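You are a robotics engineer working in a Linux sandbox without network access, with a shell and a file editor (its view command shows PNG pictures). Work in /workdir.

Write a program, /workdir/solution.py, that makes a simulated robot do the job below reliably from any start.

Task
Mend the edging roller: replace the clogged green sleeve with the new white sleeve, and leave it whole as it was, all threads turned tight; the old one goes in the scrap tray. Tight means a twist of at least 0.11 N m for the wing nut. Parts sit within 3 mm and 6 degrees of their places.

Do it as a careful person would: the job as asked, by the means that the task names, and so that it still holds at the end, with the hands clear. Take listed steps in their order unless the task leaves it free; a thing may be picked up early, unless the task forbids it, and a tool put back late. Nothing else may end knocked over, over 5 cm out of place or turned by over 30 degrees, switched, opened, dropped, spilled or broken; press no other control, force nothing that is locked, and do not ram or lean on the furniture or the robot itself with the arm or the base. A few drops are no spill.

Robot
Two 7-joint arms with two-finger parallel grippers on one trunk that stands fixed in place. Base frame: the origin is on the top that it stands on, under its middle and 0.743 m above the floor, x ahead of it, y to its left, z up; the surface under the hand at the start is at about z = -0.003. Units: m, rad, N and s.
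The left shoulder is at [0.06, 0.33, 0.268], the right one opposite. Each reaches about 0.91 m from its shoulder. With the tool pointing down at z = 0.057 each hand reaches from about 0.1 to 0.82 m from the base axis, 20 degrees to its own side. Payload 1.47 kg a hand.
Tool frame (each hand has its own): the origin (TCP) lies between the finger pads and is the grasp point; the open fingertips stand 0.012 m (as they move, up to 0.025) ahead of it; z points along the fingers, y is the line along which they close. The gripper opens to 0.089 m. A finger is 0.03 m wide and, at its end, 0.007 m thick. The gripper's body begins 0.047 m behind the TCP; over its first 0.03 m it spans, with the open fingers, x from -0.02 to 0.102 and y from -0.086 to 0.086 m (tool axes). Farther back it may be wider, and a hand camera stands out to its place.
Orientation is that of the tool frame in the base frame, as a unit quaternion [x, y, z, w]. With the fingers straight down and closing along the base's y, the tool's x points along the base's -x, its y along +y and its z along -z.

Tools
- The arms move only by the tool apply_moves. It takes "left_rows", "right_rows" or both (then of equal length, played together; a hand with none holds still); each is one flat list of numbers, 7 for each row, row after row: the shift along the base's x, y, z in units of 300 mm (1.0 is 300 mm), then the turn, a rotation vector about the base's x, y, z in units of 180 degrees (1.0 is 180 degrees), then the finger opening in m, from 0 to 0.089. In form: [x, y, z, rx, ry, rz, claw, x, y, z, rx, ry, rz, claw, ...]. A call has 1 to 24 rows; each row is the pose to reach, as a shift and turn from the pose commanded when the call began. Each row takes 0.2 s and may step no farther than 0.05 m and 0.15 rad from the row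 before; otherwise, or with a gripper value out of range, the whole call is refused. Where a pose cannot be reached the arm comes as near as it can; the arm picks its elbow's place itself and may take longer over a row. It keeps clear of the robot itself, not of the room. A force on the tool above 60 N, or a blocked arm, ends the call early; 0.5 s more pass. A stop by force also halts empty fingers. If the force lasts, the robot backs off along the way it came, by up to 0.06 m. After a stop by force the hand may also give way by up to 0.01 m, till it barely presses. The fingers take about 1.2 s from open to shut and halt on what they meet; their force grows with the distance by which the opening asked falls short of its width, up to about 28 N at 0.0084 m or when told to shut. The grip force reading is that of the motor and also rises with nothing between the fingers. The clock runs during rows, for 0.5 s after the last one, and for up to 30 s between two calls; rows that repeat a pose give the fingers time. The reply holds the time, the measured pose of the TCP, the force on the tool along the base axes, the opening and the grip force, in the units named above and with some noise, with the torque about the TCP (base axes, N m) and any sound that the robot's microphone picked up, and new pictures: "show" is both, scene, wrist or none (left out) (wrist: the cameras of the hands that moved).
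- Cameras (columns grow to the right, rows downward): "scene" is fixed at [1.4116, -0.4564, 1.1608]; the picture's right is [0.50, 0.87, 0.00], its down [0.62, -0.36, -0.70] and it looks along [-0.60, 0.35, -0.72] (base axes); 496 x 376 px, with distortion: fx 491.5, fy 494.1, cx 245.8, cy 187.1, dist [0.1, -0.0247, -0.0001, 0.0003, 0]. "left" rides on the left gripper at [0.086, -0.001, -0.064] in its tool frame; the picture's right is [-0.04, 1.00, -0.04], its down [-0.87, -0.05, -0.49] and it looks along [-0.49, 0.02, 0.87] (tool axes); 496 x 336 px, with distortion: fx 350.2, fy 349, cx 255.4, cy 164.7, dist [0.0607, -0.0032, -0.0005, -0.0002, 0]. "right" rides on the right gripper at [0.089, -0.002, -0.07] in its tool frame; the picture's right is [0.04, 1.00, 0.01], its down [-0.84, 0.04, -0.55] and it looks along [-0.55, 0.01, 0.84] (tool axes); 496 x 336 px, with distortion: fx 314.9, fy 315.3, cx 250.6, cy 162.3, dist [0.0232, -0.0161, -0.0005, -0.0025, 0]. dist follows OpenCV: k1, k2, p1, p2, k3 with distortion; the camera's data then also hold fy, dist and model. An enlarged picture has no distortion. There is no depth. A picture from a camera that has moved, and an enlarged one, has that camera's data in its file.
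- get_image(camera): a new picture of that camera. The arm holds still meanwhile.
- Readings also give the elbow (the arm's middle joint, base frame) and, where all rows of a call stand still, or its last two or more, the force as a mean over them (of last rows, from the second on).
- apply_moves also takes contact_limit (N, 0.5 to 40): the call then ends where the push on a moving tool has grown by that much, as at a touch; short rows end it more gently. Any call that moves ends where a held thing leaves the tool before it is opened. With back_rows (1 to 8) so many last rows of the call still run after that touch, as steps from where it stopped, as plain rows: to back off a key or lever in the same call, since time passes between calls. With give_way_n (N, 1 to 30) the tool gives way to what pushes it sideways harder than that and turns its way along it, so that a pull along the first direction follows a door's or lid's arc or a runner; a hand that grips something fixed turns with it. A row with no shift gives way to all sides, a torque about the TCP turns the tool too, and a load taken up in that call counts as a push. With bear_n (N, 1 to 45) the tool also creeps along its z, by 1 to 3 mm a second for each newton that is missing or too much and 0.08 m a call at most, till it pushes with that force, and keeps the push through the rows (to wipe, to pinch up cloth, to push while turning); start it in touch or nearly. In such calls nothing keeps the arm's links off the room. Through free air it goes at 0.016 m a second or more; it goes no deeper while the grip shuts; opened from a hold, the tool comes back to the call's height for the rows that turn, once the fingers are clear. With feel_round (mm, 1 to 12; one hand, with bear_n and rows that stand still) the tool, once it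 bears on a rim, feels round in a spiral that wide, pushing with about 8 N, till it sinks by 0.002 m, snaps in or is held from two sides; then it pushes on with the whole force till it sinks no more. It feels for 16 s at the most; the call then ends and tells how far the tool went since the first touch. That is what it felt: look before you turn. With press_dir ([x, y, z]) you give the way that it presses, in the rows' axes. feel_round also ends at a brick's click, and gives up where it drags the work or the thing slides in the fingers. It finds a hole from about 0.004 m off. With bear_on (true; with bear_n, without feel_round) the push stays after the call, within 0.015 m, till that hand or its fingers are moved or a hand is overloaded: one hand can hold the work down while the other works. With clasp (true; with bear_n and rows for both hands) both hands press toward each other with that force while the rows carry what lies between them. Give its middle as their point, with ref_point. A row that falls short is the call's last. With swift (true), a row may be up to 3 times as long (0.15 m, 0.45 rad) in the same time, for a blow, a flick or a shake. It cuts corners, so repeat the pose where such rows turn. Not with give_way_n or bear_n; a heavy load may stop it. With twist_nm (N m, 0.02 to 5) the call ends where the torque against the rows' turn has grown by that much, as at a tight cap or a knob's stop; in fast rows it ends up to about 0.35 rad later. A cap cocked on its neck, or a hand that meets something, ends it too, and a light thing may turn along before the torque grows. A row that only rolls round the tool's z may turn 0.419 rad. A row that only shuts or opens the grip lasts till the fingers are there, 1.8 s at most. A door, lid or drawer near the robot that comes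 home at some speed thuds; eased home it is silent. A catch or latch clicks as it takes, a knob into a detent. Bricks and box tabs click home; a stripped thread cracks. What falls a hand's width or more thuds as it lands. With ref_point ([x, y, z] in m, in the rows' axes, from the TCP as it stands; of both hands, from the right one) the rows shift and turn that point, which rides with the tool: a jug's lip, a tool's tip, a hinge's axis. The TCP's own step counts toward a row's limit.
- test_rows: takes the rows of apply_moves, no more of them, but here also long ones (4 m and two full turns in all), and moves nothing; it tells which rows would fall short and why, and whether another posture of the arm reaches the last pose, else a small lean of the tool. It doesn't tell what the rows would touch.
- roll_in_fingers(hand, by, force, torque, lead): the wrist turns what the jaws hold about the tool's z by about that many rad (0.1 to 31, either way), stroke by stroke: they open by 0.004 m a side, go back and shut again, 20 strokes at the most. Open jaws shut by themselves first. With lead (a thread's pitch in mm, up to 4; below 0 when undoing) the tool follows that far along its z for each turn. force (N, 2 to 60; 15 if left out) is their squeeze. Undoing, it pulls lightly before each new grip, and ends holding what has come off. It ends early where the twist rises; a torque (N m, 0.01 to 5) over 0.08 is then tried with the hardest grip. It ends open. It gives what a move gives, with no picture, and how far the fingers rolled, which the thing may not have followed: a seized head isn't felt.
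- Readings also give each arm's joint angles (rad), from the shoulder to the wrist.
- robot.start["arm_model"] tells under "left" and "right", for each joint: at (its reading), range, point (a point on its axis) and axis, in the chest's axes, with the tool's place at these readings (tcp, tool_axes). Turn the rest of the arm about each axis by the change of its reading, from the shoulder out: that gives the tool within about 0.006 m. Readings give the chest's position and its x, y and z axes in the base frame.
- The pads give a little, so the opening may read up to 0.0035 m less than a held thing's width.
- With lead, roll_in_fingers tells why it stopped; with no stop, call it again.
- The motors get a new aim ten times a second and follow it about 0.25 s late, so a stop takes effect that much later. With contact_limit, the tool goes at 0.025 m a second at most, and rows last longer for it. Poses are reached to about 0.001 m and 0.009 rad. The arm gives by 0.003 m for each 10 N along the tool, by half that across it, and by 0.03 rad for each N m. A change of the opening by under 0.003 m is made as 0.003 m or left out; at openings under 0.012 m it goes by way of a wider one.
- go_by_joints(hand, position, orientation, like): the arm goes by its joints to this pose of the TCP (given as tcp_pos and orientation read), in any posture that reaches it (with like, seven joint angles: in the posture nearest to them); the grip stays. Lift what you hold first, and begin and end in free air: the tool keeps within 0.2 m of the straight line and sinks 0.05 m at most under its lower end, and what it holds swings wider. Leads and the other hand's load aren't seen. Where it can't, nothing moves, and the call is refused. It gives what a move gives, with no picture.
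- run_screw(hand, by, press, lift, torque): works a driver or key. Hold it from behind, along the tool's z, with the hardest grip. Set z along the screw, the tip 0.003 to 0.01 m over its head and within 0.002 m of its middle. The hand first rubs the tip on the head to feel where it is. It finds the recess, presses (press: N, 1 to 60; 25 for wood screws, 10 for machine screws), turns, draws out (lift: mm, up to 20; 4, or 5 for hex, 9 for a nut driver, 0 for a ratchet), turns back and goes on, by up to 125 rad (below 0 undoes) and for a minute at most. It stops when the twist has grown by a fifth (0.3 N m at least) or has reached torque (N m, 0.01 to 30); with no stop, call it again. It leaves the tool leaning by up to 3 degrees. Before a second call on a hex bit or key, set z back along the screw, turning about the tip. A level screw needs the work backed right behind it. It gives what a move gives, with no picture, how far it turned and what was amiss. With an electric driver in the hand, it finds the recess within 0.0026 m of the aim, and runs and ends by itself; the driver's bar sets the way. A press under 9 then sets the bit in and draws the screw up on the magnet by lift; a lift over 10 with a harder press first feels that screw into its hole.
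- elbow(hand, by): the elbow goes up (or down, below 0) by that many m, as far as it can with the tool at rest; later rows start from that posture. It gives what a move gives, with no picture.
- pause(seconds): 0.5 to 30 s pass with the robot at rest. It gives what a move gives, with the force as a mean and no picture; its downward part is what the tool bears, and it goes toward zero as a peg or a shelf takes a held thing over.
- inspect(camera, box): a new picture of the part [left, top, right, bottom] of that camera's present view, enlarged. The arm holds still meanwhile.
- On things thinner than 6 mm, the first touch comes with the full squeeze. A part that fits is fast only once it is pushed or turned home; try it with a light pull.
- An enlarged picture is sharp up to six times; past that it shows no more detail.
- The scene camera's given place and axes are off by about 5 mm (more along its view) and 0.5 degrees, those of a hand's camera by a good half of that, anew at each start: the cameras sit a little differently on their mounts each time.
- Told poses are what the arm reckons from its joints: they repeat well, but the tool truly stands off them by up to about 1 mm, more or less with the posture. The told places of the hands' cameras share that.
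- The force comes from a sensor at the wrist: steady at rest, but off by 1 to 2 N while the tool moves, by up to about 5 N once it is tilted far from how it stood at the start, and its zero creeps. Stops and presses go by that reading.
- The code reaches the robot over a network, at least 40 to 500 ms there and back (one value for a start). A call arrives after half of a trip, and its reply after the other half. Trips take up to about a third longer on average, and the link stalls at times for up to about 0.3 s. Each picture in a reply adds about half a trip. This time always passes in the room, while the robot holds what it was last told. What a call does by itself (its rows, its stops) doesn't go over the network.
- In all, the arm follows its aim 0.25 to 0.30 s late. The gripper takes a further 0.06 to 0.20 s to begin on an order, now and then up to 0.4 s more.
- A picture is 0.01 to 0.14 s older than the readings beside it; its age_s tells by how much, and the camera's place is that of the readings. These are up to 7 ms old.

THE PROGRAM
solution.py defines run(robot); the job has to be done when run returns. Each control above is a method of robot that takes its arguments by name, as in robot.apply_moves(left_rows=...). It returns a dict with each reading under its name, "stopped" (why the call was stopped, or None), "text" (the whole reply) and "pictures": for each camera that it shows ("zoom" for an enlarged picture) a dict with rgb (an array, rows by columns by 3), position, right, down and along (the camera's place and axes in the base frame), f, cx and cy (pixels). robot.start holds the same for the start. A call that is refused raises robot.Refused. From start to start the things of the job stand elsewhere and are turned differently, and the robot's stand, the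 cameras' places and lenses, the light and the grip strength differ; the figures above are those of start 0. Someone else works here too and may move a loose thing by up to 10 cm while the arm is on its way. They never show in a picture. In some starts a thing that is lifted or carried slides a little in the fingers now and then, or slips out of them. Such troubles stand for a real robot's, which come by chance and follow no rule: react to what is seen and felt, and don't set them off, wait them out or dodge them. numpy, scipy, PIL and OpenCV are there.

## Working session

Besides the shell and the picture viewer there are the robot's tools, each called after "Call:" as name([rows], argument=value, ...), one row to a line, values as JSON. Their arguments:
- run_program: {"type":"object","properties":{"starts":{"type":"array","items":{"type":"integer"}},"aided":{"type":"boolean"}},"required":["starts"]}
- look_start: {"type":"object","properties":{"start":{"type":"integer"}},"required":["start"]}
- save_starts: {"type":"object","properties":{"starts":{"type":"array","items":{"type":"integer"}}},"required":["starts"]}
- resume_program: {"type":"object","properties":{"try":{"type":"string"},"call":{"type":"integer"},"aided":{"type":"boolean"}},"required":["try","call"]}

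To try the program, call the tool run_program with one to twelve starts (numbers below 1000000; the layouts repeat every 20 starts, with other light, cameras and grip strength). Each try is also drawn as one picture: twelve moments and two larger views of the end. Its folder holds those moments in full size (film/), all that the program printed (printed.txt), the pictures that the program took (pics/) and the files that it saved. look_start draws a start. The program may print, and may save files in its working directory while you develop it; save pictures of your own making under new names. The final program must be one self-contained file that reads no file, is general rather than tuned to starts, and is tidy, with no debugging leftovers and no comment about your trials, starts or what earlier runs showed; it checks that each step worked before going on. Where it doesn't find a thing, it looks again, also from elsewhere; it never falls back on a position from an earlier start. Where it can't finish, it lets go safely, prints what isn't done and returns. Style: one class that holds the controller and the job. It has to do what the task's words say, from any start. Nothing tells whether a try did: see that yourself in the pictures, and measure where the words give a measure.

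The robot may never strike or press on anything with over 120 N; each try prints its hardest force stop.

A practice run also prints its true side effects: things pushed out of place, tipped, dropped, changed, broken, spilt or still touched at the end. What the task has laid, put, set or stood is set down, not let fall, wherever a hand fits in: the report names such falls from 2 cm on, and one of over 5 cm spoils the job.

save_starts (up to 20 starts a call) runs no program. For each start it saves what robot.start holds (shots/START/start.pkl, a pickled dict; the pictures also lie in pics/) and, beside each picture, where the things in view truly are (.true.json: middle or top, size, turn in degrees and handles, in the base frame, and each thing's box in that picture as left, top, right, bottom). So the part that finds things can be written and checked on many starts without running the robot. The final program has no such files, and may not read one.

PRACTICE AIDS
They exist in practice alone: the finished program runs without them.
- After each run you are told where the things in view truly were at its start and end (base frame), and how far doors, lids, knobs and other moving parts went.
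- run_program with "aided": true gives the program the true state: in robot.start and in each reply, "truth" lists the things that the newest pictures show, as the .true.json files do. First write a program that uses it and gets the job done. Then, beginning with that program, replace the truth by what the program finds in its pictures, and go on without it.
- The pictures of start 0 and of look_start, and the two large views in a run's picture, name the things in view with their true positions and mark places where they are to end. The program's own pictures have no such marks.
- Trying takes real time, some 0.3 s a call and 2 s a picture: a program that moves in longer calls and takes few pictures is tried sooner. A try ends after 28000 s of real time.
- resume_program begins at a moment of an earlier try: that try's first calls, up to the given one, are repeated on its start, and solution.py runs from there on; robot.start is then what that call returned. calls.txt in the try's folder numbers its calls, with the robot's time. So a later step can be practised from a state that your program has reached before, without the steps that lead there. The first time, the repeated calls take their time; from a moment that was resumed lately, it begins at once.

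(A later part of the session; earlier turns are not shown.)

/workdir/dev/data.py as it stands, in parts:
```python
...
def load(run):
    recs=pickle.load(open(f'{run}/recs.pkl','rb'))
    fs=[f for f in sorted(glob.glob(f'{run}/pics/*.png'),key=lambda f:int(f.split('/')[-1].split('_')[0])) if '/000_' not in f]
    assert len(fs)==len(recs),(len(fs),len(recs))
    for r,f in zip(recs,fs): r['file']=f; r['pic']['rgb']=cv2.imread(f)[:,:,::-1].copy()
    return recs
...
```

```bash
cd /workdir && sed -n 1,420p dev/job.py
```

```text
def tool_axes(azimuth, tilt=0.0):
    """The tool's axes with its camera toward azimuth; tilt swings the fingers that way from straight down."""
    return turned(UP * azimuth) @ np.diag([1.0, -1.0, -1.0]) @ turned([0, tilt, 0])


def nearest(angle, to, period=2 * np.pi):
    """The angle, changed by whole periods to lie as near as can be to another."""
    return (angle - to + period / 2) % period + to - period / 2


def bearing_of(vector):
    return np.arctan2(vector[1], vector[0])


def with_height(point, z):
    return np.array([point[0], point[1], z])


def hand_balls(position, azimuth, tilt, opening):
    """Balls (x, y, z, radius) that fill out the hand in this pose."""
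    balls = [(0.085, 0, -0.075, 0.03), (0.045, 0, -0.09, 0.035)]
    for side in (-1, 1):
        balls += [(0, side * 0.035, -0.09, 0.045), (0, side * (opening / 2 + 0.02), -0.03, 0.024)]
        balls += [(x, side * (opening / 2 + 0.004), 0.015, 0.008) for x in (-0.009, 0.009)]
    balls = np.array(balls)
    return np.column_stack([position + balls[:, :3] @ tool_axes(azimuth, tilt).T, balls[:, 3]])


def require(condition, complaint):
    if not condition:
        raise RuntimeError(complaint)


class RollerRepair:
    """The robot's controller and the job. A step that fails raises RuntimeError and is tried again."""

    def __init__(self, robot):
        self.robot = robot
        self.reading = robot.start
        self.aim, self.aim_axes, self.lens = {}, {}, {}
        self.rows = []
        self.lens_error = {LEFT: np.zeros(6), RIGHT: np.zeros(6)}
        self.held = {LEFT: None, RIGHT: None}
        for hand in (LEFT, RIGHT):
            self.adopt_measured_pose(hand, WIDE_OPEN)
            position, axes = self.measured(hand)
            view = make_view(robot.start["pictures"][hand])
            self.lens[hand] = dict(view, eye=(view["eye"] - position) @ axes, axes=axes.T @ view["axes"])
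        self.scale = 1.0
        self.axle = None        # where the axle's line meets the board
        self.handle = None      # bearing of the roller's handle
        self.tray = None
        self.stack = ["axle", "hub", "old sleeve", "plug", "guard", "spacer", "nut"]
        self.loose = {}         # pose of each part that lies about

    # Moving

    def call(self, control, **arguments):
        reply = getattr(self.robot, control)(**arguments)
        if "left_tcp_pos" in reply:
            self.reading = reply
        return reply

    def measured(self, hand):
        return (np.array(self.reading[hand + "_tcp_pos"]),
                Rotation.from_quat(self.reading[hand + "_orientation"]).as_matrix())

    def gap(self, hand):
        return self.reading[hand + "_finger_gap"]

    def force(self, hand):
        return np.array(self.reading[hand + "_ft_force"])

    @staticmethod
    def neutral(hand, position):
        """The azimuth at which the wrist is in the middle of its range."""
        return bearing_of(position - SHOULDER[hand])

    def adopt_measured_pose(self, hand, opening):
        position, axes = self.measured(hand)
        azimuth = nearest(bearing_of(axes[:, 1]) + np.pi / 2, self.neutral(hand, position))
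        self.aim[hand] = np.r_[position, azimuth, np.arctan2(axes[2, 0], -axes[2, 2]), opening]
        self.aim_axes[hand] = axes

    def plan(self, hand, to=None, by=0.0, azimuth=None, tilt=None, opening=None, step=0.04, turn_step=0.4):
        """Add a straight leg to the next move. A row is x, y, z, azimuth, tilt and opening."""
        if not self.rows and not np.allclose(self.aim_axes[hand], tool_axes(*self.aim[hand][3:5])):
            self.rows = [self.aim[hand]]
        start = self.rows[-1] if self.rows else self.aim[hand]
        end = np.r_[(start[:3] if to is None else to) + by,
                    [old if new is None else new for old, new in zip(start[3:], (azimuth, tilt, opening))]]
        end[5] = np.clip(end[5], 0, WIDE_OPEN)
        shift, turn = np.linalg.norm((end - start)[:3]), np.linalg.norm((end - start)[3:5])
        if shift > 2 * MM or max(abs(start[4]), abs(end[4])) > 0.005:
            turn_step = min(turn_step, 0.14)
        count = int(np.ceil(max(shift / step, turn / turn_step, 1)))
        self.rows += list(np.linspace(np.r_[start[:5], end[5]], end, count + 1)[1:])

    def move(self, hand, feel=None, **leg):
        """Play the planned legs and this one. Tells whether a stop that was asked for in feel ended it."""
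        self.plan(hand, **leg)
        rows, self.rows = self.rows, []
        for batch in np.array_split(rows, (len(rows) + 23) // 24):
            start, end = self.aim[hand], batch[-1]
            numbers = [np.r_[(row[:3] - start[:3]) / 0.3,
                             Rotation.from_matrix(tool_axes(*row[3:5]) @ self.aim_axes[hand].T).as_rotvec() / np.pi,
                             row[5]] for row in batch]
            reply = self.call("apply_moves", **{hand + "_rows": np.ravel(numbers).tolist()}, **(feel or {}))
            stopped, position = reply["stopped"], self.measured(hand)[0]
            self.aim[hand], self.aim_axes[hand] = end.copy(), tool_axes(*end[3:5])
            if stopped and "row's line" in stopped:
                way = unit((end - start)[:3])
                self.aim[hand][:3] = start[:3] + way * ((position - start[:3]) @ way)
            elif stopped or "out of reach" in reply["text"]:
                self.adopt_measured_pose(hand, end[5])
            self.check_grip(hand)
            if stopped:
                require(feel, f"the {hand} hand was stopped on its way")
                return True
            require(feel or np.linalg.norm(position - end[:3]) < 0.015, f"the {hand} hand cannot reach its place")
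        return False

    def creep(self, hand, to, limit=5.0, step=5 * MM):
        """Go slowly toward a place, and tell whether a touch ended it."""
        return self.move(hand, {"contact_limit": limit}, to=to, step=step)

    def travel(self, hand, position, azimuth=None, opening=None):
        """Go above a place with the fingers down, high enough to pass over everything."""
        name = self.held[hand]
        hanging = GRIP[name][0] * self.scale * MM if name else 0.0
        high = with_height(position, max(self.level(AXLE_TIP) + max(0.06, hanging + 0.045), position[2]))
        if self.aim[hand][2] < high[2] - 0.02:
            self.plan(hand, to=with_height(self.aim[hand], high[2]))
        middle = self.neutral(hand, position)
        limits = middle - ROLL_RANGE, middle + ROLL_RANGE
        self.plan(hand, to=high, tilt=0.0, azimuth=np.clip(self.aim[hand][3], *limits), opening=opening)
        self.move(hand, azimuth=None if azimuth is None else np.clip(nearest(azimuth, middle), *limits))
        if abs(self.reading[hand + "_joint angles"][2]) > 0.45:
            self.untwist(hand)

    def untwist(self, hand):
        """Turn the upper arm back to the middle of its range, lest the shoulder drift to its stop."""
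        self.move(hand, by=UP * 0.05)
        aim, joints = self.aim[hand], self.reading[hand + "_joint angles"]
        middle = self.neutral(hand, aim[:3])
        self.call("go_by_joints", hand=hand, position=aim[:3].tolist(),
                  orientation=Rotation.from_matrix(self.aim_axes[hand]).as_quat().tolist(),
                  like=[-middle, 0.0, 0.0, joints[3], 0.0, joints[5], aim[3] - middle])
        self.move(hand, by=-UP * 0.05)

    def width(self, name):
        return GRIP[name][1] * self.scale * MM

    def grips(self, hand, name):
        return abs(self.gap(hand) - self.width(name)) < min(4 * MM, 0.6 * self.width(name))

    def close_on(self, hand, name):
        self.move(hand, opening=0.0)
        require(self.grips(hand, name), f"the fingers missed the {name}")

    def check_grip(self, hand):
        name = self.held[hand]
        if name and not self.grips(hand, name):
            self.held[hand] = None
            self.loose[name] = {"origin": with_height(self.aim[hand], self.level(0)), "axes": UPRIGHT}
            raise RuntimeError(f"the {name} slipped out of the fingers")

    def release(self, hand):
        self.held[hand] = None
        self.move(hand, opening=self.gap(hand) + 0.02)

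    # Knowing the place

    def level(self, height):
        """The z of a height above the board that is given in the roller's proportions."""
        return self.axle[2] + height * self.scale * MM

    def grip_height(self, name):
        """How far the TCP is above the foot of a part that the fingers hold from above."""
        return GRIP[name][0] * self.scale * MM + fingertip(self.width(name))

    def clearance(self, balls, ignored=None):
        """The least distance between the balls and the things on the board."""
        along, across = heading(self.handle), heading(self.handle + np.pi / 2)
        posts = [(self.axle + (along * u + across * v + UP * top) * self.scale * MM, radius)
                 for u, v, radius, top in FRAME[ignored == "axle":]]
        posts += [(pose["origin"] + UP * (PROFILE[name][-1][0] + 9) * self.scale * MM, RADIUS[name])
                  for name, pose in self.loose.items() if name != ignored]
        return min(np.min(np.maximum(np.linalg.norm(balls[:, :2] - top[:2], axis=1) - radius * self.scale * MM,
                                     balls[:, 2] - top[2]) - balls[:, 3]) for top, radius in posts)

    def roomiest(self, position, azimuths, opening, ignored=None, tilt=0.0):
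        """The first azimuth at which the hand has ample room, or else the best; and that room."""
        rooms = [min(self.clearance(hand_balls(position, azimuth, tilt, opening), ignored), AMPLE)
                 for azimuth in azimuths]
        return azimuths[np.argmax(rooms)], max(rooms)

    def azimuths(self, hand, position):
        """The azimuths that the wrist allows at a place, the nearest to the present one first."""
        allowed = self.neutral(hand, position) + np.linspace(-ROLL_RANGE, ROLL_RANGE, 29)
        return sorted(allowed, key=lambda azimuth: abs(azimuth - self.aim[hand][3]))

    def free_spot(self, hand, name):
        """A place on the board with room for a part and the hand, and the hand's azimuth there."""
        choices = []
        for across in (-0.1, 0.1, -0.035, 0.035):
            for along in np.arange(-0.03, -0.25, -0.01):
                spot = self.axle + heading(self.handle) * along + heading(self.handle + np.pi / 2) * across
                if spot[0] > 0.17:
                    azimuth, room = self.roomiest(spot + UP * self.grip_height(name), self.azimuths(hand, spot)[::2],
                                                  self.width(name) + 0.02)
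                    own = self.clearance(np.array([[*spot, RADIUS[name] * self.scale * MM]]))
                    choices.append((min(room, own), spot, azimuth))
        return max(choices, key=lambda choice: choice[0])[1:]

    # Seeing

    def look(self, hand, target, half_width):
        """An enlarged picture of the target from this hand's camera."""
        position, axes = self.measured(hand)
        lens, local = self.lens[hand], (target - position) @ axes
        size = np.array(lens["rgb"].shape[1::-1])
        share = lens["focal"][0] * half_width / np.linalg.norm(local - lens["eye"]) / size[0]
        half = size * np.clip(share, 1 / 12, 1 / 2)
        middle = np.clip(project(lens, local), half, size - half)
        reply = self.call("inspect", camera=hand, box=np.r_[middle - half, middle + half].astype(int).tolist())
        return dict(make_view(reply["pictures"]["zoom"], self.lens_error[hand]), hand=(position, axes, self.gap(hand)))

    def stack_model(self):
        return {name: SEAT[name] for name in self.stack if name != "nut"}

    def find_roller(self):
        """Find the roller's rough place and size, from where the hands are or else from elsewhere."""
        model = {name: SEAT[name] for name in ("old sleeve", "plug", "guard", "spacer")}
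        views = [make_view(self.robot.start["pictures"][hand]) for hand in (LEFT, RIGHT)]
        self.move(RIGHT, to=REST[RIGHT], azimuth=0.0)
        for vantage in ([0.45, 0.05, 0.42], [0.55, 0.2, 0.42], [0.35, -0.05, 0.42], REST[LEFT]):
            score, self.axle, self.scale = max(((*scan(view, model, np.array([0.45, 0, 0]), 0.32, UPRIGHT, scale), scale)
                                                for view in views for scale in SCALES), key=lambda found: found[0])
            redness, self.handle = max(find_handle(view, self.axle, self.scale) for view in views)
            if score > 0.25 and redness > 0.3:
                return
            self.move(LEFT, to=np.array(vantage), azimuth=self.neutral(LEFT, vantage) - ROLL_RANGE)
            views = [make_view(self.call("get_image", camera=LEFT)["pictures"][LEFT])]
        raise RuntimeError("the roller is nowhere to be seen")

    def circle_axle(self, count):
        """Pictures of the top of the stack, taken from all round."""
        top = with_height(self.axle, self.level(min(SEAT[self.stack[-1]] + PROFILE[self.stack[-1]][-1][0], 165)))
        azimuths = self.neutral(LEFT, self.axle) + (np.arange(count) - (count - 1) / 2) * 2 * np.pi / count
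        views = []
        for azimuth in azimuths[::1 if self.aim[LEFT][3] < azimuths.mean() else -1]:
            self.travel(LEFT, self.axle, azimuth, 0.07)
            views.append(self.look(LEFT, top, 0.065))
        return views

    def fit_camera(self, around, others, scales):
        """Fit the roller's place and the left camera's error to views from all round, and others.

        The camera's error turns with the hand, so the axle is in the middle of where the views show it.
        """
        model = self.stack_model()
        _, places, scale = max(((*zip(*(scan(view, model, self.axle, 0.025, UPRIGHT, scale) for view in around)), scale)
                                for scale in scales), key=lambda found: sum(found[0]))
        fit = {"origin": np.mean(places, 0), "scale": scale}
        error = np.r_[np.mean([(fit["origin"] - place) @ view["axes"] for place, view in zip(places, around)], 0), 0, 0, 0]
        for views in (around, around + others):
            fit = refine([corrected(view, error) for view in views], model, fit["origin"], UPRIGHT, fit["scale"],
                         freedom(LEVEL * 5 * MM, scale=np.std(scales), camera=True))
            error += fit["error"]
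        require(fit["quality"] > 0.35, "the roller does not look as it should")
        self.axle, self.scale = fit["origin"], fit["scale"]
        return error

    def read_nut(self, views):
        """The pose of the wing nut on the axle, or None if it is not there."""
        seat, lifts = with_height(self.axle, self.level(SEAT["nut"] + 3)), grid([UP], [6 * MM], 0.4 * MM)
        yaws = np.arange(0, 180, 4) * DEG
        scores = np.array([np.mean([match(view, {"nut": 0}, seat, turned(UP * yaw), self.scale, lifts, 1.5)
                                    for view in views], 0) for yaw in yaws])
        i, j = np.unravel_index(scores.argmax(), scores.shape)
        if scores[i, j] < 0.27:
            return None
        return refine(views, {"nut": 0}, seat + lifts[j], turned(UP * yaws[i]), self.scale,
                      freedom(np.eye(3) * MM, [UP * 0.1]))

    def touch_down(self, expected):
        """The height at which the left fingertips meet something, near the expected one."""
        reach = fingertip(self.gap(LEFT))
        require(not self.creep(LEFT, with_height(self.aim[LEFT], expected + reach + 0.018)), "something is in the way")
        require(self.creep(LEFT, with_height(self.aim[LEFT], expected + reach - 0.02), 3.0, 1.7 * MM), "nothing was felt")
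        height = self.measured(LEFT)[0][2] - reach
        self.move(LEFT, by=UP * 0.012)
        return height

    def measure_roller(self):
        """Measure the roller's place by sight, its size by touch, and with them the left camera's error."""
        self.lens_error[LEFT] = np.zeros(6)
        self.travel(LEFT, with_height(self.axle, self.level(AXLE_TIP) + 0.16))
        others = [self.look(LEFT, with_height(self.axle, self.level(GUARD_DISC)), 0.08)]
        around = self.circle_axle(3)
        error = self.fit_camera(around, [], SCALES)
        nut = self.read_nut([corrected(view, error) for view in around])
        require(nut, "the wing nut is not to be seen")
        self.travel(LEFT, self.axle, nearest(bearing_of(nut["axes"][:, 0]), self.neutral(LEFT, self.axle), np.pi), 0.038)
        disc = self.touch_down(self.level(GUARD_DISC))
        self.move(LEFT, opening=WIDE_OPEN)
        others.append(self.look(LEFT, with_height(self.axle, disc), 0.065))
        self.lens_error[LEFT] = error
        self.find("new sleeve")
        self.travel(LEFT, *self.free_spot(LEFT, "spacer"), 0.018)
        self.move(LEFT, to=with_height(self.aim[LEFT], self.level(0) + 0.07), step=0.025)
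        self.axle[2] = self.touch_down(disc - GUARD_DISC * self.scale * MM)
        self.lens_error[LEFT] = self.fit_camera(around, others, [(disc - self.axle[2]) / (GUARD_DISC * MM)])

    def check_stack(self):
        """Look at the stack from two sides: note where the axle is now, and check that the top part is seated."""
        model = self.stack_model()
        views = self.circle_axle(2)
        places = [scan(view, model, self.axle, 0.02, UPRIGHT, self.scale)[1] for view in views]
        fit = refine(views, model, np.mean(places, 0), UPRIGHT, self.scale, freedom(np.eye(3) * 3 * MM))
        require(fit["quality"] > 0.35 and abs(fit["origin"][2] - self.axle[2]) < 2 * MM,
                f"the {self.stack[-1]} does not sit as it should")
        self.axle[:2] = fit["origin"][:2]
        return views

    def sight(self, name, place, reach):
        """Look for a loose part within reach of a place; its pose, or None."""
        top = UP * PROFILE[name][-1][0] * self.scale * MM
        view = self.look(LEFT, place + top * 0.8, 1.4 * (reach + RADIUS[name] * MM))
        yaws = np.arange(0, 180, 6) * DEG if name == "nut" else [0.0]
        score, origin, axes = max(((*scan(view, {name: 0}, place, reach, turned(UP * yaw), self.scale), turned(UP * yaw))
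                                   for yaw in yaws), key=lambda found: found[0])
        if score < 0.3:
            return None
        fit = refine([view], {name: 0}, origin, axes, self.scale, freedom(LEVEL * 3 * MM, [UP * 0.1] * (name == "nut")))
        return fit if fit["quality"] > 0.45 else None

    def find(self, name):
        """Find a loose part: where it was last, then in ever wider circles, then all again from another side."""
        last = self.loose[name]["origin"] if name in self.loose else self.axle - heading(self.handle) * 0.1
        places = [place for place in with_height(last, self.level(0)) + grid(LEVEL, [0.24, 0.24], 0.12)
                  if place[0] > 0.1 and 0.2 < np.linalg.norm((place - SHOULDER[LEFT])[:2]) < 0.64]
        places.sort(key=lambda place: np.linalg.norm(place - last))
        for side in (-1, 1):
            for place in places:
                self.travel(LEFT, place, self.neutral(LEFT, place) + side * np.pi / 2,
                            None if self.held[LEFT] else WIDE_OPEN)
                pose = self.sight(name, place, 0.065)
                pose = pose and self.sight(name, pose["origin"], 0.012)
                if pose:
                    self.loose[name] = pose
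                    return pose
        raise RuntimeError(f"the {name} is nowhere to be seen")

    # Handling loose parts

    def pick_up(self, name):
        """Take a loose part with the left hand, making sure on the way down that it is still there."""
        pose = self.find(name)
        opening, grasp = self.width(name) + 0.024, pose["origin"] + UP * self.grip_height(name)
        azimuths = self.azimuths(LEFT, grasp)
        if name == "nut":
            wings = bearing_of(pose["axes"][:, 0])
            azimuths = [a for a in wings + np.arange(-2, 3) * np.pi if abs(a - self.neutral(LEFT, grasp)) < ROLL_RANGE]
        self.travel(LEFT, grasp, self.roomiest(grasp, azimuths, opening, name)[0], opening)
        self.move(LEFT, to=grasp + UP * 0.05, step=0.025)
        near = self.sight(name, pose["origin"], 0.012)
        require(near and np.linalg.norm(near["origin"] - pose["origin"]) < 4 * MM, f"the {name} has been moved")
        grasp = near["origin"] + UP * self.grip_height(name)
        self.move(LEFT, to=grasp + UP * 0.03,
                  azimuth=nearest(bearing_of(near["axes"][:, 0]), self.aim[LEFT][3], np.pi) if name == "nut" else None)
        require(not self.creep(LEFT, grasp), f"the fingers met something on the way to the {name}")
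        between = self.sight(name, near["origin"], 0.012)
        require(between and np.linalg.norm(between["origin"] - near["origin"]) < 2 * MM, f"the {name} has been moved")
        self.close_on(LEFT, name)
        self.held[LEFT] = name
        del self.loose[name]

    def park(self, hand):
        """Set what the hand holds down on the board."""
        name = self.held[hand]
        spot, azimuth = self.free_spot(hand, name)
        standing = spot + UP * self.grip_height(name)
        self.travel(hand, spot, azimuth)
        self.move(hand, to=standing + UP * 0.04, step=0.025)
        self.creep(hand, standing - UP * 7 * MM, 2.5, 2 * MM)
        self.release(hand)
        self.loose[name] = {"origin": spot, "axes": UPRIGHT}
        self.move(hand, by=UP * 0.04, step=0.02)

    # Taking the roller apart

    def grip_nut(self):
        nut = self.read_nut(self.check_stack())
        require(nut, "the wing nut is not on the axle")
        azimuth = nearest(bearing_of(nut["axes"][:, 0]), self.neutral(LEFT, self.axle), np.pi)
        self.travel(LEFT, self.axle, azimuth, 0.02)
        require(not self.creep(LEFT, with_height(self.axle, nut["origin"][2] + self.grip_height("nut"))),
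                "the fingers met something on the way to the nut")
        rest = self.force(LEFT)[2]
        self.close_on(LEFT, "nut")
        return rest

    def nut_holds(self, rest):
        """Pull lightly at the nut; if the thread holds it, go back."""
        for pulled in (2 * MM, 4 * MM):
            self.move(LEFT, by=UP * 2 * MM)
            if rest - self.force(LEFT)[2] > 1.3:
                self.plan(LEFT, by=-UP * pulled)
                return True
        return False

    def regrip_nut(self, azimuth):
        """Let go of the wings, turn back to this azimuth and take them again; gives the force at rest."""
        self.plan(LEFT, opening=0.047 * self.scale)
        self.plan(LEFT, to=with_height(self.axle, self.rows[-1][2]), tilt=0.0)
        self.move(LEFT, azimuth=azimuth)
```

```bash
cd /workdir && sed -n '421,$p' dev/job.py; echo ------; cat dev/tail.py; echo -----; cat mk.sh lg.sh dev/ed.py
```

```text
        self.plan(LEFT, opening=0.0)
        return self.force(LEFT)[2]

    def take_off_nut(self):
        middle = self.neutral(LEFT, self.axle)
        rest = self.grip_nut()
        for _ in range(MOST_STROKES):
            turn = middle + np.pi / 2 - self.aim[LEFT][3]
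            self.plan(LEFT, azimuth=middle + np.pi / 2, by=UP * PITCH * turn / (2 * np.pi))
            if not self.nut_holds(rest):
                self.lift_off("nut")
                self.park(LEFT)
                return
            rest = self.regrip_nut(middle - np.pi / 2)
        raise RuntimeError("the wing nut does not come off")

    def lift_off(self, name):
        """Draw the gripped part up off the axle."""
        self.stack.remove(name)
        self.held[LEFT] = name
        clear = with_height(self.axle, self.level(AXLE_TIP) + self.grip_height(name) + 0.012)
        require(not self.creep(LEFT, clear, 15.0), f"the {name} sticks on the axle")

    def take_off(self, name):
        """Take the spacer, the guard or the plug off the axle and park it."""
        for other in list(self.loose):
            self.find(other)
        self.check_stack()
        self.travel(LEFT, self.axle, opening=self.width(name) + 0.02)
        if name == "plug":
            self.steady_sleeve()
        grasp = with_height(self.axle, self.level(SEAT[name]) + self.grip_height(name))
        require(not self.creep(LEFT, grasp), f"the fingers met something on the way to the {name}")
        self.close_on(LEFT, name)
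        if name == "plug":
            self.move(LEFT, by=UP * 0.016, step=MM)
        self.lift_off(name)
        if name == "plug":
            self.withdraw(RIGHT)
        self.park(LEFT)

    def steady_sleeve(self):
        """Hold the old sleeve from the side with the right hand, whose camera hangs below the left hand."""
        middle = with_height(self.axle, self.level(112))
        azimuth = self.roomiest(middle, np.arange(-110, -69, 10) * DEG, 0.08, "axle", -55 * DEG)[0]
        self.travel(LEFT, self.axle, azimuth + np.pi)
        self.plan(RIGHT, azimuth=azimuth, opening=0.078)
        self.move(RIGHT, to=middle + heading(azimuth) * 0.088 + UP * 0.04, tilt=-55 * DEG)
        require(not self.creep(RIGHT, middle + heading(azimuth) * 8 * MM, 6.0), "the right hand met something")
        self.close_on(RIGHT, "old sleeve")

    def withdraw(self, hand):
        """Open the hand, draw it back along its fingers and take it to its place of rest."""
        self.release(hand)
        self.move(hand, by=-self.aim_axes[hand][:, 2] * 0.08, step=0.02)
        if hand == RIGHT:
            self.move(hand, to=REST[hand], tilt=0.0)
        else:
            self.travel(hand, REST[hand])

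    def scrap_sleeve(self):
        """Lift the old sleeve off the axle with the right hand and stand it in the tray."""
        self.check_stack()
        self.travel(LEFT, REST[LEFT])
        azimuth = self.neutral(RIGHT, self.axle) - 8 * DEG
        grasp = with_height(self.axle, self.level(125)) - heading(azimuth) * 4 * MM
        hanging = grasp[2] - self.level(SEAT["old sleeve"])
        self.plan(RIGHT, azimuth=azimuth, opening=0.08)
        self.plan(RIGHT, to=grasp - heading(azimuth) * 0.06 + UP * 0.09, tilt=45 * DEG)
        self.move(RIGHT, to=grasp - heading(azimuth) * 0.06 + UP * 0.025, step=0.02)
        require(not self.creep(RIGHT, grasp, 6.0), "the right hand met something")
        self.close_on(RIGHT, "old sleeve")
        self.stack.remove("old sleeve")
        self.held[RIGHT] = "old sleeve"
        require(not self.creep(RIGHT, with_height(grasp, self.level(AXLE_TIP) + hanging + 0.025), 20.0, 7 * MM),
                "the old sleeve sticks on the axle")
        self.locate_tray()
        azimuth = self.neutral(RIGHT, self.tray)
        standing = self.tray - heading(self.handle) * 0.008 - heading(self.handle + np.pi / 2) * 0.018 + UP * (hanging + 4 * MM)
        self.plan(RIGHT, to=standing + UP * 0.135 - heading(azimuth) * 0.03, azimuth=azimuth + 0.1)
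        self.move(RIGHT, to=standing + UP * 0.055, step=0.02)
        self.creep(RIGHT, standing - UP * 0.012, 4.0, 3 * MM)
        require(self.aim[RIGHT][2] < standing[2] + 0.02, "the old sleeve met the tray's rim")
        self.release(RIGHT)
        self.plan(RIGHT, by=UP * 0.03 - self.aim_axes[RIGHT][:, 2] * 0.07, step=0.02)
        self.locate_tray()
        self.move(RIGHT, to=REST[RIGHT] + heading(azimuth) * 0.15)

    def locate_tray(self):
        """Find the tray by looking ahead with the tilted right hand, first beyond the roller's handle."""
        last = self.axle + heading(self.handle) * 0.33 if self.tray is None else self.tray
        for place in sorted(last + grid(LEVEL, [0.1, 0.2], 0.1), key=lambda place: np.linalg.norm(place - last)):
            azimuth = self.neutral(RIGHT, place) + 0.1
            vantage = with_height(place - heading(azimuth) * 0.19, self.level(AXLE_TIP) + 0.11)
            if np.linalg.norm(vantage - SHOULDER[RIGHT]) < 0.76:
                self.move(RIGHT, to=vantage, azimuth=azimuth, tilt=45 * DEG)
                view = self.look(RIGHT, place, 0.4)
                score, found = find_tray(view, place, self.handle, 0.08)
                if score > 0.72:
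                    self.tray = found
                    return view
        raise RuntimeError("the scrap tray is nowhere to be seen")

    # Putting it together

    def put_on(self, name):
        """Fetch a part and lower it over the axle."""
        self.pick_up(name)
        self.travel(LEFT, self.axle, self.neutral(LEFT, self.axle) + np.pi / 2 if name == "nut" else None)
        below = self.grip_height(name)
        self.move(LEFT, to=with_height(self.axle, self.level(AXLE_TIP) + below + 0.015), step=0.02)
        self.look(LEFT, self.aim[LEFT][:3] - UP * 0.025, 0.05)
        seated = self.level(SEAT[name]) + below
        self.creep(LEFT, with_height(self.axle, seated - 4 * MM), 4.0, 3 * MM)
        if self.aim[LEFT][2] > seated + SLACK[name] * self.scale * MM:
            self.feel_for_hole()
            self.creep(LEFT, with_height(self.aim[LEFT], seated - 4 * MM), 4.0, 3 * MM)
        require(self.aim[LEFT][2] < seated + SLACK[name] * self.scale * MM, f"the {name} does not go onto the axle")
        self.stack.append(name)
        if name == "nut":
            self.held[LEFT] = None
            self.screw_down()
            return
        self.plan(LEFT, by=UP * 0.5 * MM)
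        self.release(LEFT)
        self.move(LEFT, by=UP * 0.025, step=0.015)

    def feel_for_hole(self):
        """Feel round with the held part till it sinks, then ease the sideways push."""
        self.plan(LEFT)
        self.plan(LEFT)
        self.move(LEFT, {"bear_n": 8, "feel_round": 4})
        self.adopt_measured_pose(LEFT, 0.0)
        self.move(LEFT, by=with_height(self.force(LEFT), 0) * 0.2 * MM)

    def press_plug(self):
        """Push the plug home with the fingertips, on both sides of the axle."""
        home = self.level(SEAT["guard"])
        self.travel(LEFT, self.axle, opening=0.018)
        for push in (20.0, 36.0):
            self.creep(LEFT, with_height(self.axle, home + 0.02), 4.0)
            self.creep(LEFT, with_height(self.axle, home + 0.01), push, 1.3 * MM)
            self.move(LEFT, by=UP * 0.015)
            if self.touch_down(home) < home + 1.5 * MM:
                return
        raise RuntimeError("the plug does not go home")

    def screw_down(self):
        """Turn the gripped nut down in half turns till it bears, then tighten it slowly."""
        middle = self.neutral(LEFT, self.axle)
        for _ in range(MOST_STROKES):
            self.plan_turn(middle - np.pi / 2 - self.aim[LEFT][3])
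            if self.move(LEFT, {"twist_nm": 0.07}):
                break
            self.regrip_nut(middle + np.pi / 2)
            self.move(LEFT)
        for _ in range(30):
            if self.reading["left_wrist_torque"][2] > TIGHT:
                self.release(LEFT)
                self.move(LEFT, by=UP * 0.025, step=0.015)
                return
            self.move(LEFT, azimuth=self.aim[LEFT][3] - 0.02)
        raise RuntimeError("the wing nut does not come tight")

    def plan_turn(self, angle):
        """Plan a turn of the left hand about the axle that follows the thread."""
        start = self.aim[LEFT]
        for turn in np.linspace(0, angle, int(abs(angle) / 0.14) + 2)[1:]:
            self.plan(LEFT, to=self.axle + turned(UP * turn) @ (start[:3] - self.axle), by=UP * PITCH * turn / (2 * np.pi),
                      azimuth=start[3] + turn)

    # The job

    def let_go(self):
        """Bring both hands into free air, empty: what they carry is set down on the board."""
        self.rows = []
        for hand in (RIGHT, LEFT):
            if self.held[hand]:
                self.park(hand)
            if np.linalg.norm(self.aim[hand][:3] - REST[hand]) > 0.01:
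                self.withdraw(hand)

    def persist(self, step, *arguments):
        for attempt in range(ATTEMPTS):
            try:
                return step(*arguments)
            except RuntimeError:
                self.let_go()
                if attempt == ATTEMPTS - 1:
                    raise

    def run(self):
        self.find_roller()
        self.persist(self.measure_roller)
        self.persist(self.take_off_nut)
        for name in ("spacer", "guard", "plug"):
            self.persist(self.take_off, name)
        self.persist(self.scrap_sleeve)
        for name in ("new sleeve", "plug", "guard", "spacer", "nut"):
            self.persist(self.check_stack)
            self.persist(self.put_on, name)
            if name == "plug":
                self.persist(self.press_plug)
        self.read_nut(self.check_stack())
        self.travel(LEFT, REST[LEFT])


def run(robot):
    RollerRepair(robot).run()
------


# ---- development logging ----
import pickle, time, traceback
np.set_printoptions(precision=1, suppress=True, linewidth=250)
_N={'nut':'wing nut','spacer':'brass spacer','guard':'yellow edge guard','plug':'black end plug','new sleeve':'new white sleeve','hub':'grey inner hub','old sleeve':'clogged green sleeve','tray':'scrap tray','frame':'clamped roller frame'}
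_S={'n':0,'T':{},'recs':[],'said':{},'depth':0}
def _log(*a):
    with open('log.txt','a') as f: print(*a,file=f)
def _f(x):
    if isinstance(x,dict):
        if 'rgb' in x: return 'view'
        if 'origin' in x: return 'at%s yaw%.0f tilt%.0f'%(x['origin']*1000,bearing_of(x['axes'][:,0])/DEG,np.arccos(np.clip(x['axes'][2,2],-1,1))/DEG)+(' q%.2f s%.3f'%(x['quality'],x['scale']) if 'quality' in x else '')
        return ','.join(f'{k}={_f(v)}' for k,v in x.items())
    if isinstance(x,np.ndarray): return str(x*1000) if x.ndim==1 else 'M'
    if isinstance(x,(float,np.floating)): return '%.4g'%x
    if isinstance(x,(list,tuple)): return '('+' '.join(_f(v) for v in x[:6])+')'
    return getattr(x,'__name__',str(x))
def _truth(r):
    for t in r.get('truth') or []: _S['T'][t['name']]=t
    for k,n in _N.items():
        t=_S['T'].get(n)
        if t:
            now=(t['centre'],t['tilt']); old=_S['said'].get(k)
            if old is None or np.linalg.norm(np.subtract(now[0],old[0]))>0.0015 or abs(now[1]-old[1])>1:
                _S['said'][k]=now; _log('      TRUE',k,np.r_[t['centre'][:2],t['foot_top_z'][0]]*1000,'yaw',t['yaw'],'tilt',t['tilt'])
def _call(self,control,_c=RollerRepair.call,**k):
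    r=_c(self,control,**k); _S['n']+=1; d=self.reading
    if control in('inspect','get_image'):
        c=dict(list(r['pictures'].values())[0]); c.pop('rgb'); _log('  #%d pic'%_S['n'],k['camera']); _truth(r)
        _S['recs'].append(dict(n=_S['n'],cam=k['camera'],kind=control,pic=c,read={a:v for a,v in d.items() if a.startswith(('left_','right_'))},truth=dict(_S['T']),
            held=dict(self.held),stack=list(self.stack),scale=self.scale,axle=np.copy(self.axle),err=dict(self.lens_error),by=[f.name for f in traceback.extract_stack() if f.name[0]!='_'][-4:]))
    else:
        h=RIGHT if 'right_rows' in k or k.get('hand')==RIGHT else LEFT; p,R=self.measured(h)
        extra=[l for l in r['text'].split('\n') if not l.startswith(('left_','right_','chest','time_s','left j','right j')) and 'changed by as much' not in l]
        _log('  #%d %.0fs'%(_S['n'],d['time_s']),h[0].upper(),p*1000,'az%.0f t%.0f'%(bearing_of(R[:,0])/DEG,np.arctan2(R[2,0],-R[2,2])/DEG),'F',self.force(h),'Tz',d[h+'_wrist_torque'][2],'gap %.1f'%(self.gap(h)*1000),'STOP' if r['stopped'] else '',*(['NOTE']+extra if extra else [])); _truth(r)
    return r
RollerRepair.call=_call
def _wrap(name,pre):
    g=getattr(RollerRepair,name)
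    def _w(self,*a,**k):
        if pre: _log('>',name,_f(a))
        try: r=g(self,*a,**k)
        except RuntimeError as e:
            if not hasattr(e,'said'):
                e.said=1; _log('FAIL #%d'%_S['n'],name,e); print('#%d'%_S['n'],e)
                if 'slipped' in str(e): self.call('get_image',camera='left'); self.call('pause',seconds=3); self.call('get_image',camera='scene')
            raise
        if not pre: _log(' =',name,_f(a),'->',_f(r),_S.pop('sc',''))
        return r
    _w.__name__=name; setattr(RollerRepair,name,_w)
for _n in [n for n,v in vars(RollerRepair).items() if callable(v) and not isinstance(v,staticmethod)]:
    if _n in('sight','fit_camera','read_nut','touch_down','free_spot','held_pose'): _wrap(_n,False)
    elif _n not in '__init__ call measured gap force adopt_measured_pose plan move creep travel width grips check_grip level grip_height clearance roomiest azimuths look stack_model persist run close_on release circle_axle nut_holds regrip_nut turn_nut play hanging'.split(): _wrap(_n,True)
def scan(*a,_g=scan,**k):
    r=_g(*a,**k); _S['sc']=max(round(float(r[0]),2),_S.get('sc',0)); return r
def refine(*a,_g=refine,**k):
    r=_g(*a,**k)
    if len(a[1])>1: _log('   refine',list(a[1])[-1],_f(r),_S.pop('sc',''))
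    return r
def find_tray(*a,_g=find_tray):
    r=_g(*a); _log('   tray',_f(r)); return r
def run(robot):
    t0=time.time(); c0=time.process_time(); _truth(robot.start); job=RollerRepair(robot)
    try: job.run()
    except Exception: print(traceback.format_exc().strip().split('\n')[-1]); _log(traceback.format_exc())
    pickle.dump(_S['recs'],open('recs.pkl','wb')); print('calls',_S['n'],'pics',len(_S['recs']),'real %.0f cpu %.0f'%(time.time()-t0,time.process_time()-c0))
-----
cd /workdir; cat dev/vision.py dev/job.py dev/tail.py > solution.py; python3 -c "import solution"
#!/bin/bash
# lg.sh run_start from to
awk -v a=$2 -v b=$3 '/^ *#[0-9]+/{n=substr($1,2)+0} n>=a&&n<=b' runs/${1/_/_start}/log.txt | grep -v "^  #[0-9]* pic" | sed -E 's/ +/ /g; s/ yaw0 tilt0//; s/ s[01]\.[0-9]{3}//; s/ t-?0 / /; s/NOTE stops so far[^N]*N//; s/stopped in row [0-9]+ \([a-z]+ hand\)//; s/; the commanded.*//' | cut -c1-${4:-170}
def edit(f,*pairs):
    s=open(f).read()
    for a,b in zip(pairs[::2],pairs[1::2]):
        if isinstance(a,tuple):
            i=s.index(a[0]); j=s.index(a[1],i+1); s=s[:i]+b+s[j:]
        else:
            assert s.count(a)==1,(s.count(a),a); s=s.replace(a,b)
    open(f,'w').write(s)
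```

```bash
cd /workdir && grep -n "^>\|FAIL" runs/011_start13/log.txt | tail -30 | cut -c1-150; echo; grep -n "FAIL" runs/011_*/log.txt | cut -c1-200; ls runs/011_start13; tail -50 runs/011_start13/log.txt | cut -c1-330
```

```text
118:> find (nut)
125:> check_stack ()
134:> lift_off (spacer)
137:> park (left)
147:> take_off (guard)
148:> find (new sleeve)
154:> find (nut)
160:> find (spacer)
166:> check_stack ()
175:> lift_off (guard)
178:> park (left)
188:> take_off (plug)
189:> find (new sleeve)
191:> untwist (left)
199:> find (nut)
210:> find (spacer)
216:> find (guard)
222:> check_stack ()
229:> steady_sleeve ()
238:> lift_off (plug)
241:> withdraw (right)
245:> park (left)
249:> untwist (left)
261:> scrap_sleeve ()
262:> check_stack ()
276:> locate_tray ()
283:FAIL #163 scrap_sleeve the right hand cannot reach its place
284:> let_go ()
285:> park (right)
289:FAIL #164 park the right hand cannot reach its place

runs/011_start12/log.txt:346:FAIL #200 pick_up the plug has been moved
runs/011_start13/log.txt:283:FAIL #163 scrap_sleeve the right hand cannot reach its place
runs/011_start13/log.txt:289:FAIL #164 park the right hand cannot reach its place
runs/011_start17/log.txt:173:FAIL #106 find the left hand cannot reach its place
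runs/011_start17/log.txt:225:FAIL #137 find the left hand cannot reach its place
runs/011_start17/log.txt:273:FAIL #166 find the left hand cannot reach its place
runs/011_start18/log.txt:345:FAIL #201 pick_up the plug has been moved
runs/011_start19/log.txt:246:FAIL #144 take_off the left hand was stopped on its way
runs/011_start19/log.txt:332:FAIL #195 scrap_sleeve the old sleeve slipped out of the fingers
runs/011_start19/log.txt:348:FAIL #205 check_stack the hub does not sit as it should
runs/011_start19/log.txt:361:FAIL #212 check_stack the hub does not sit as it should
runs/011_start21/log.txt:14:FAIL #3 untwist the left hand cannot reach its place
runs/011_start21/log.txt:19:FAIL #5 withdraw the left hand cannot reach its place
runs/011_start27/log.txt:344:FAIL #199 pick_up the plug has been moved
runs/011_start9/log.txt:433:FAIL #258 pick_up the guard has been moved
calls.txt
film
film.png
log.txt
pics
printed.txt
recs.pkl
solution.py
Traceback (most recent call last):
  File "solution.py", line 911, in persist
    return step(*arguments)
  File "solution.py", line 977, in _w
    try: r=g(self,*a,**k)
           ~^^^^^^^^^^^^^
  File "solution.py", line 806, in scrap_sleeve
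    self.move(RIGHT, to=standing + UP * 0.055, step=0.02)
    ~~~~~~~~~^^^^^^^^^^^^^^^^^^^^^^^^^^^^^^^^^^^^^^^^^^^^
  File "solution.py", line 427, in move
    require(feel or np.linalg.norm(position - end[:3]) < 0.015, f"the {hand} hand cannot reach its place")
    ~~~~~~~^^^^^^^^^^^^^^^^^^^^^^^^^^^^^^^^^^^^^^^^^^^^^^^^^^^^^^^^^^^^^^^^^^^^^^^^^^^^^^^^^^^^^^^^^^^^^^^
  File "solution.py", line 338, in require
    raise RuntimeError(complaint)
RuntimeError: the right hand cannot reach its place

During handling of the above exception, another exception occurred:

Traceback (most recent call last):
  File "solution.py", line 999, in run
    try: job.run()
         ~~~~~~~^^
  File "solution.py", line 923, in run
    self.persist(self.scrap_sleeve)
    ~~~~~~~~~~~~^^^^^^^^^^^^^^^^^^^
  File "solution.py", line 913, in persist
    self.let_go()
    ~~~~~~~~~~~^^
  File "solution.py", line 977, in _w
    try: r=g(self,*a,**k)
           ~^^^^^^^^^^^^^
  File "solution.py", line 904, in let_go
    self.park(hand)
    ~~~~~~~~~^^^^^^
  File "solution.py", line 977, in _w
    try: r=g(self,*a,**k)
           ~^^^^^^^^^^^^^
  File "solution.py", line 692, in park
    self.travel(hand, spot, azimuth)
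    ~~~~~~~~~~~^^^^^^^^^^^^^^^^^^^^^
  File "solution.py", line 444, in travel
    self.move(hand, azimuth=None if azimuth is None else np.clip(nearest(azimuth, middle), *limits))
    ~~~~~~~~~^^^^^^^^^^^^^^^^^^^^^^^^^^^^^^^^^^^^^^^^^^^^^^^^^^^^^^^^^^^^^^^^^^^^^^^^^^^^^^^^^^^^^^^
  File "solution.py", line 427, in move
    require(feel or np.linalg.norm(position - end[:3]) < 0.015, f"the {hand} hand cannot reach its place")
    ~~~~~~~^^^^^^^^^^^^^^^^^^^^^^^^^^^^^^^^^^^^^^^^^^^^^^^^^^^^^^^^^^^^^^^^^^^^^^^^^^^^^^^^^^^^^^^^^^^^^^^
  File "solution.py", line 338, in require
    raise RuntimeError(complaint)
RuntimeError: the right hand cannot reach its place
```

```bash
cd /workdir && cat dev/data.py dev/show.py; python3 -c "
import pickle,numpy as np
s=pickle.load(open('shots/0/start.pkl','rb'))
print(s.keys())
import pprint
pprint.pprint(s['arm_model'],width=200,compact=True)
"
```

```text
import pickle,glob,numpy as np,cv2
def load(run):
    recs=pickle.load(open(f'{run}/recs.pkl','rb'))
    fs=[f for f in sorted(glob.glob(f'{run}/pics/*.png'),key=lambda f:int(f.split('/')[-1].split('_')[0])) if '/000_' not in f]
    assert len(fs)==len(recs),(len(fs),len(recs))
    for r,f in zip(recs,fs): r['file']=f; r['pic']['rgb']=cv2.imread(f)[:,:,::-1].copy()
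    return recs
from scipy.spatial.transform import Rotation
np.set_printoptions(precision=2,suppress=True,linewidth=200)
def hand(r,h='left'):
    d=r['read']; return np.array(d[h+'_tcp_pos']),Rotation.from_quat(d[h+'_orientation']).as_matrix(),d[h+'_finger_gap']
def draw(V,view,model,fit,k=2,txt=''):
    im=cv2.resize((255*(view['rgb']/255.)**0.75).astype('u1'),None,fx=k,fy=k,interpolation=cv2.INTER_CUBIC)
    v=V.corrected(view,fit.get('error',np.zeros(6)))
    p,t=V.outline(v,model,fit['origin'],fit['axes'],fit['scale'],1.0)
    for u in V.project(v,fit['origin']+p@fit['axes'].T*fit['scale']):
        cv2.circle(im,tuple(int(round(x*8)) for x in np.clip((u+.5)*k-.5,-99,9999)),8,(255,0,255),-1,cv2.LINE_AA,3)
    cv2.putText(im,txt,(4,16),0,0.55,(0,255,0),1)
    return im
def sheet(ims,cols,f='tmp/m.png'):
    h=max(i.shape[0] for i in ims); w=max(i.shape[1] for i in ims); rows=-(-len(ims)//cols)
    M=np.zeros((h*rows,w*cols,3),'u1')
    for k,i in enumerate(ims): M[k//cols*h:k//cols*h+i.shape[0],k%cols*w:k%cols*w+i.shape[1]]=i
    cv2.imwrite(f,M[:,:,::-1])
import sys; sys.path.insert(0,'dev')
from data import *
# usage: show.py cols run:n,n,n run:n ...
ims=[]
for a in sys.argv[2:]:
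    run,ns=a.split(':'); recs={r['n']:r for r in load('runs/'+run.replace('_','_start'))}
    for n in ns.split(','):
        for m in ([k for k in recs if int(n.split('-')[0])<=k<=int(n.split('-')[-1])]):
            im=recs[m]['pic']['rgb']; cv2.putText(im,f'{run} #{m}',(4,14),0,0.5,(0,255,0),1); ims.append(im)
sheet(ims,int(sys.argv[1]))
dict_keys(['stopped', 'text', 'time_s', 'left_tcp_pos', 'left_orientation', 'left_ft_force', 'left_wrist_torque', 'left_finger_gap', 'left_finger_force', 'left_joint angles', 'left_elbow', 'right_tcp_pos', 'right_orientation', 'right_ft_force', 'right_wrist_torque', 'right_finger_gap', 'right_finger_force', 'right_joint angles', 'right_elbow', 'chest position', 'chest axes', 'pictures', 'arm_model'])
{'left': {'at': [0.99972, -0.36233, -0.32655, 1.85755, -0.11432, 1.62892, -2.45585],
          'axis': [[0.0, 0.0, -1.0], [0.8414, 0.5405, 0.0], [0.1916, -0.2983, -0.9351], [0.6348, 0.7643, -0.1137], [-0.7722, 0.6328, -0.0576], [0.6338, 0.7735, 0.0002], [0.0002, -0.0004, 1.0]],
          'point': [[0.06, 0.33, 0.0], [0.06, 0.33, 0.0], [0.0039, 0.4174, 0.274], [0.0432, 0.3874, 0.2916], [0.3098, 0.1803, 0.3882], [0.3098, 0.1803, 0.3882], [0.3686, 0.1322, 0.2912]],
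          'range': [[-3.05433, 3.05433], [-2.02458, 2.05949], [-3.05433, 3.05433], [-0.05236, 3.15905], [-3.05433, 3.05433], [-1.65806, 3.10669], [-3.05433, 3.05433]],
          'slides': [False, False, False, False, False, False, False],
          'tcp': [0.3685, 0.1322, 0.1414],
          'tool_axes': [[-1.0, 0.0006, 0.0002], [0.0006, 1.0, 0.0004], [-0.0002, 0.0004, -1.0]]},
 'right': {'at': [1.18281, -0.36634, -0.45763, 1.65265, -0.16389, 1.81654, -2.42915],
           'axis': [[0.0, 0.0, 1.0], [-0.9257, 0.3783, 0.0], [-0.1355, -0.3316, 0.9337], [-0.6744, 0.7212, 0.1583], [0.7345, 0.6333, 0.2438], [-0.653, 0.7573, 0.0001], [0.0003, 0.0004, -1.0]],
           'point': [[0.06, -0.33, 0.0], [0.06, -0.33, 0.0], [0.0203, -0.4271, 0.2736], [0.0584, -0.3952, 0.2905], [0.3041, -0.2001, 0.4481], [0.3041, -0.2001, 0.4481], [0.3617, -0.1504, 0.3512]],
           'range': [[-3.05433, 3.05433], [-2.02458, 2.05949], [-3.05433, 3.05433], [-0.05236, 3.15905], [-3.05433, 3.05433], [-1.65806, 3.10669], [-3.05433, 3.05433]],
           'slides': [False, False, False, False, False, False, False],
           'tcp': [0.3617, -0.1503, 0.2014],
           'tool_axes': [[-1.0, 0.0009, -0.0003], [0.0009, 1.0, 0.0004], [0.0003, 0.0004, -1.0]]}}
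```

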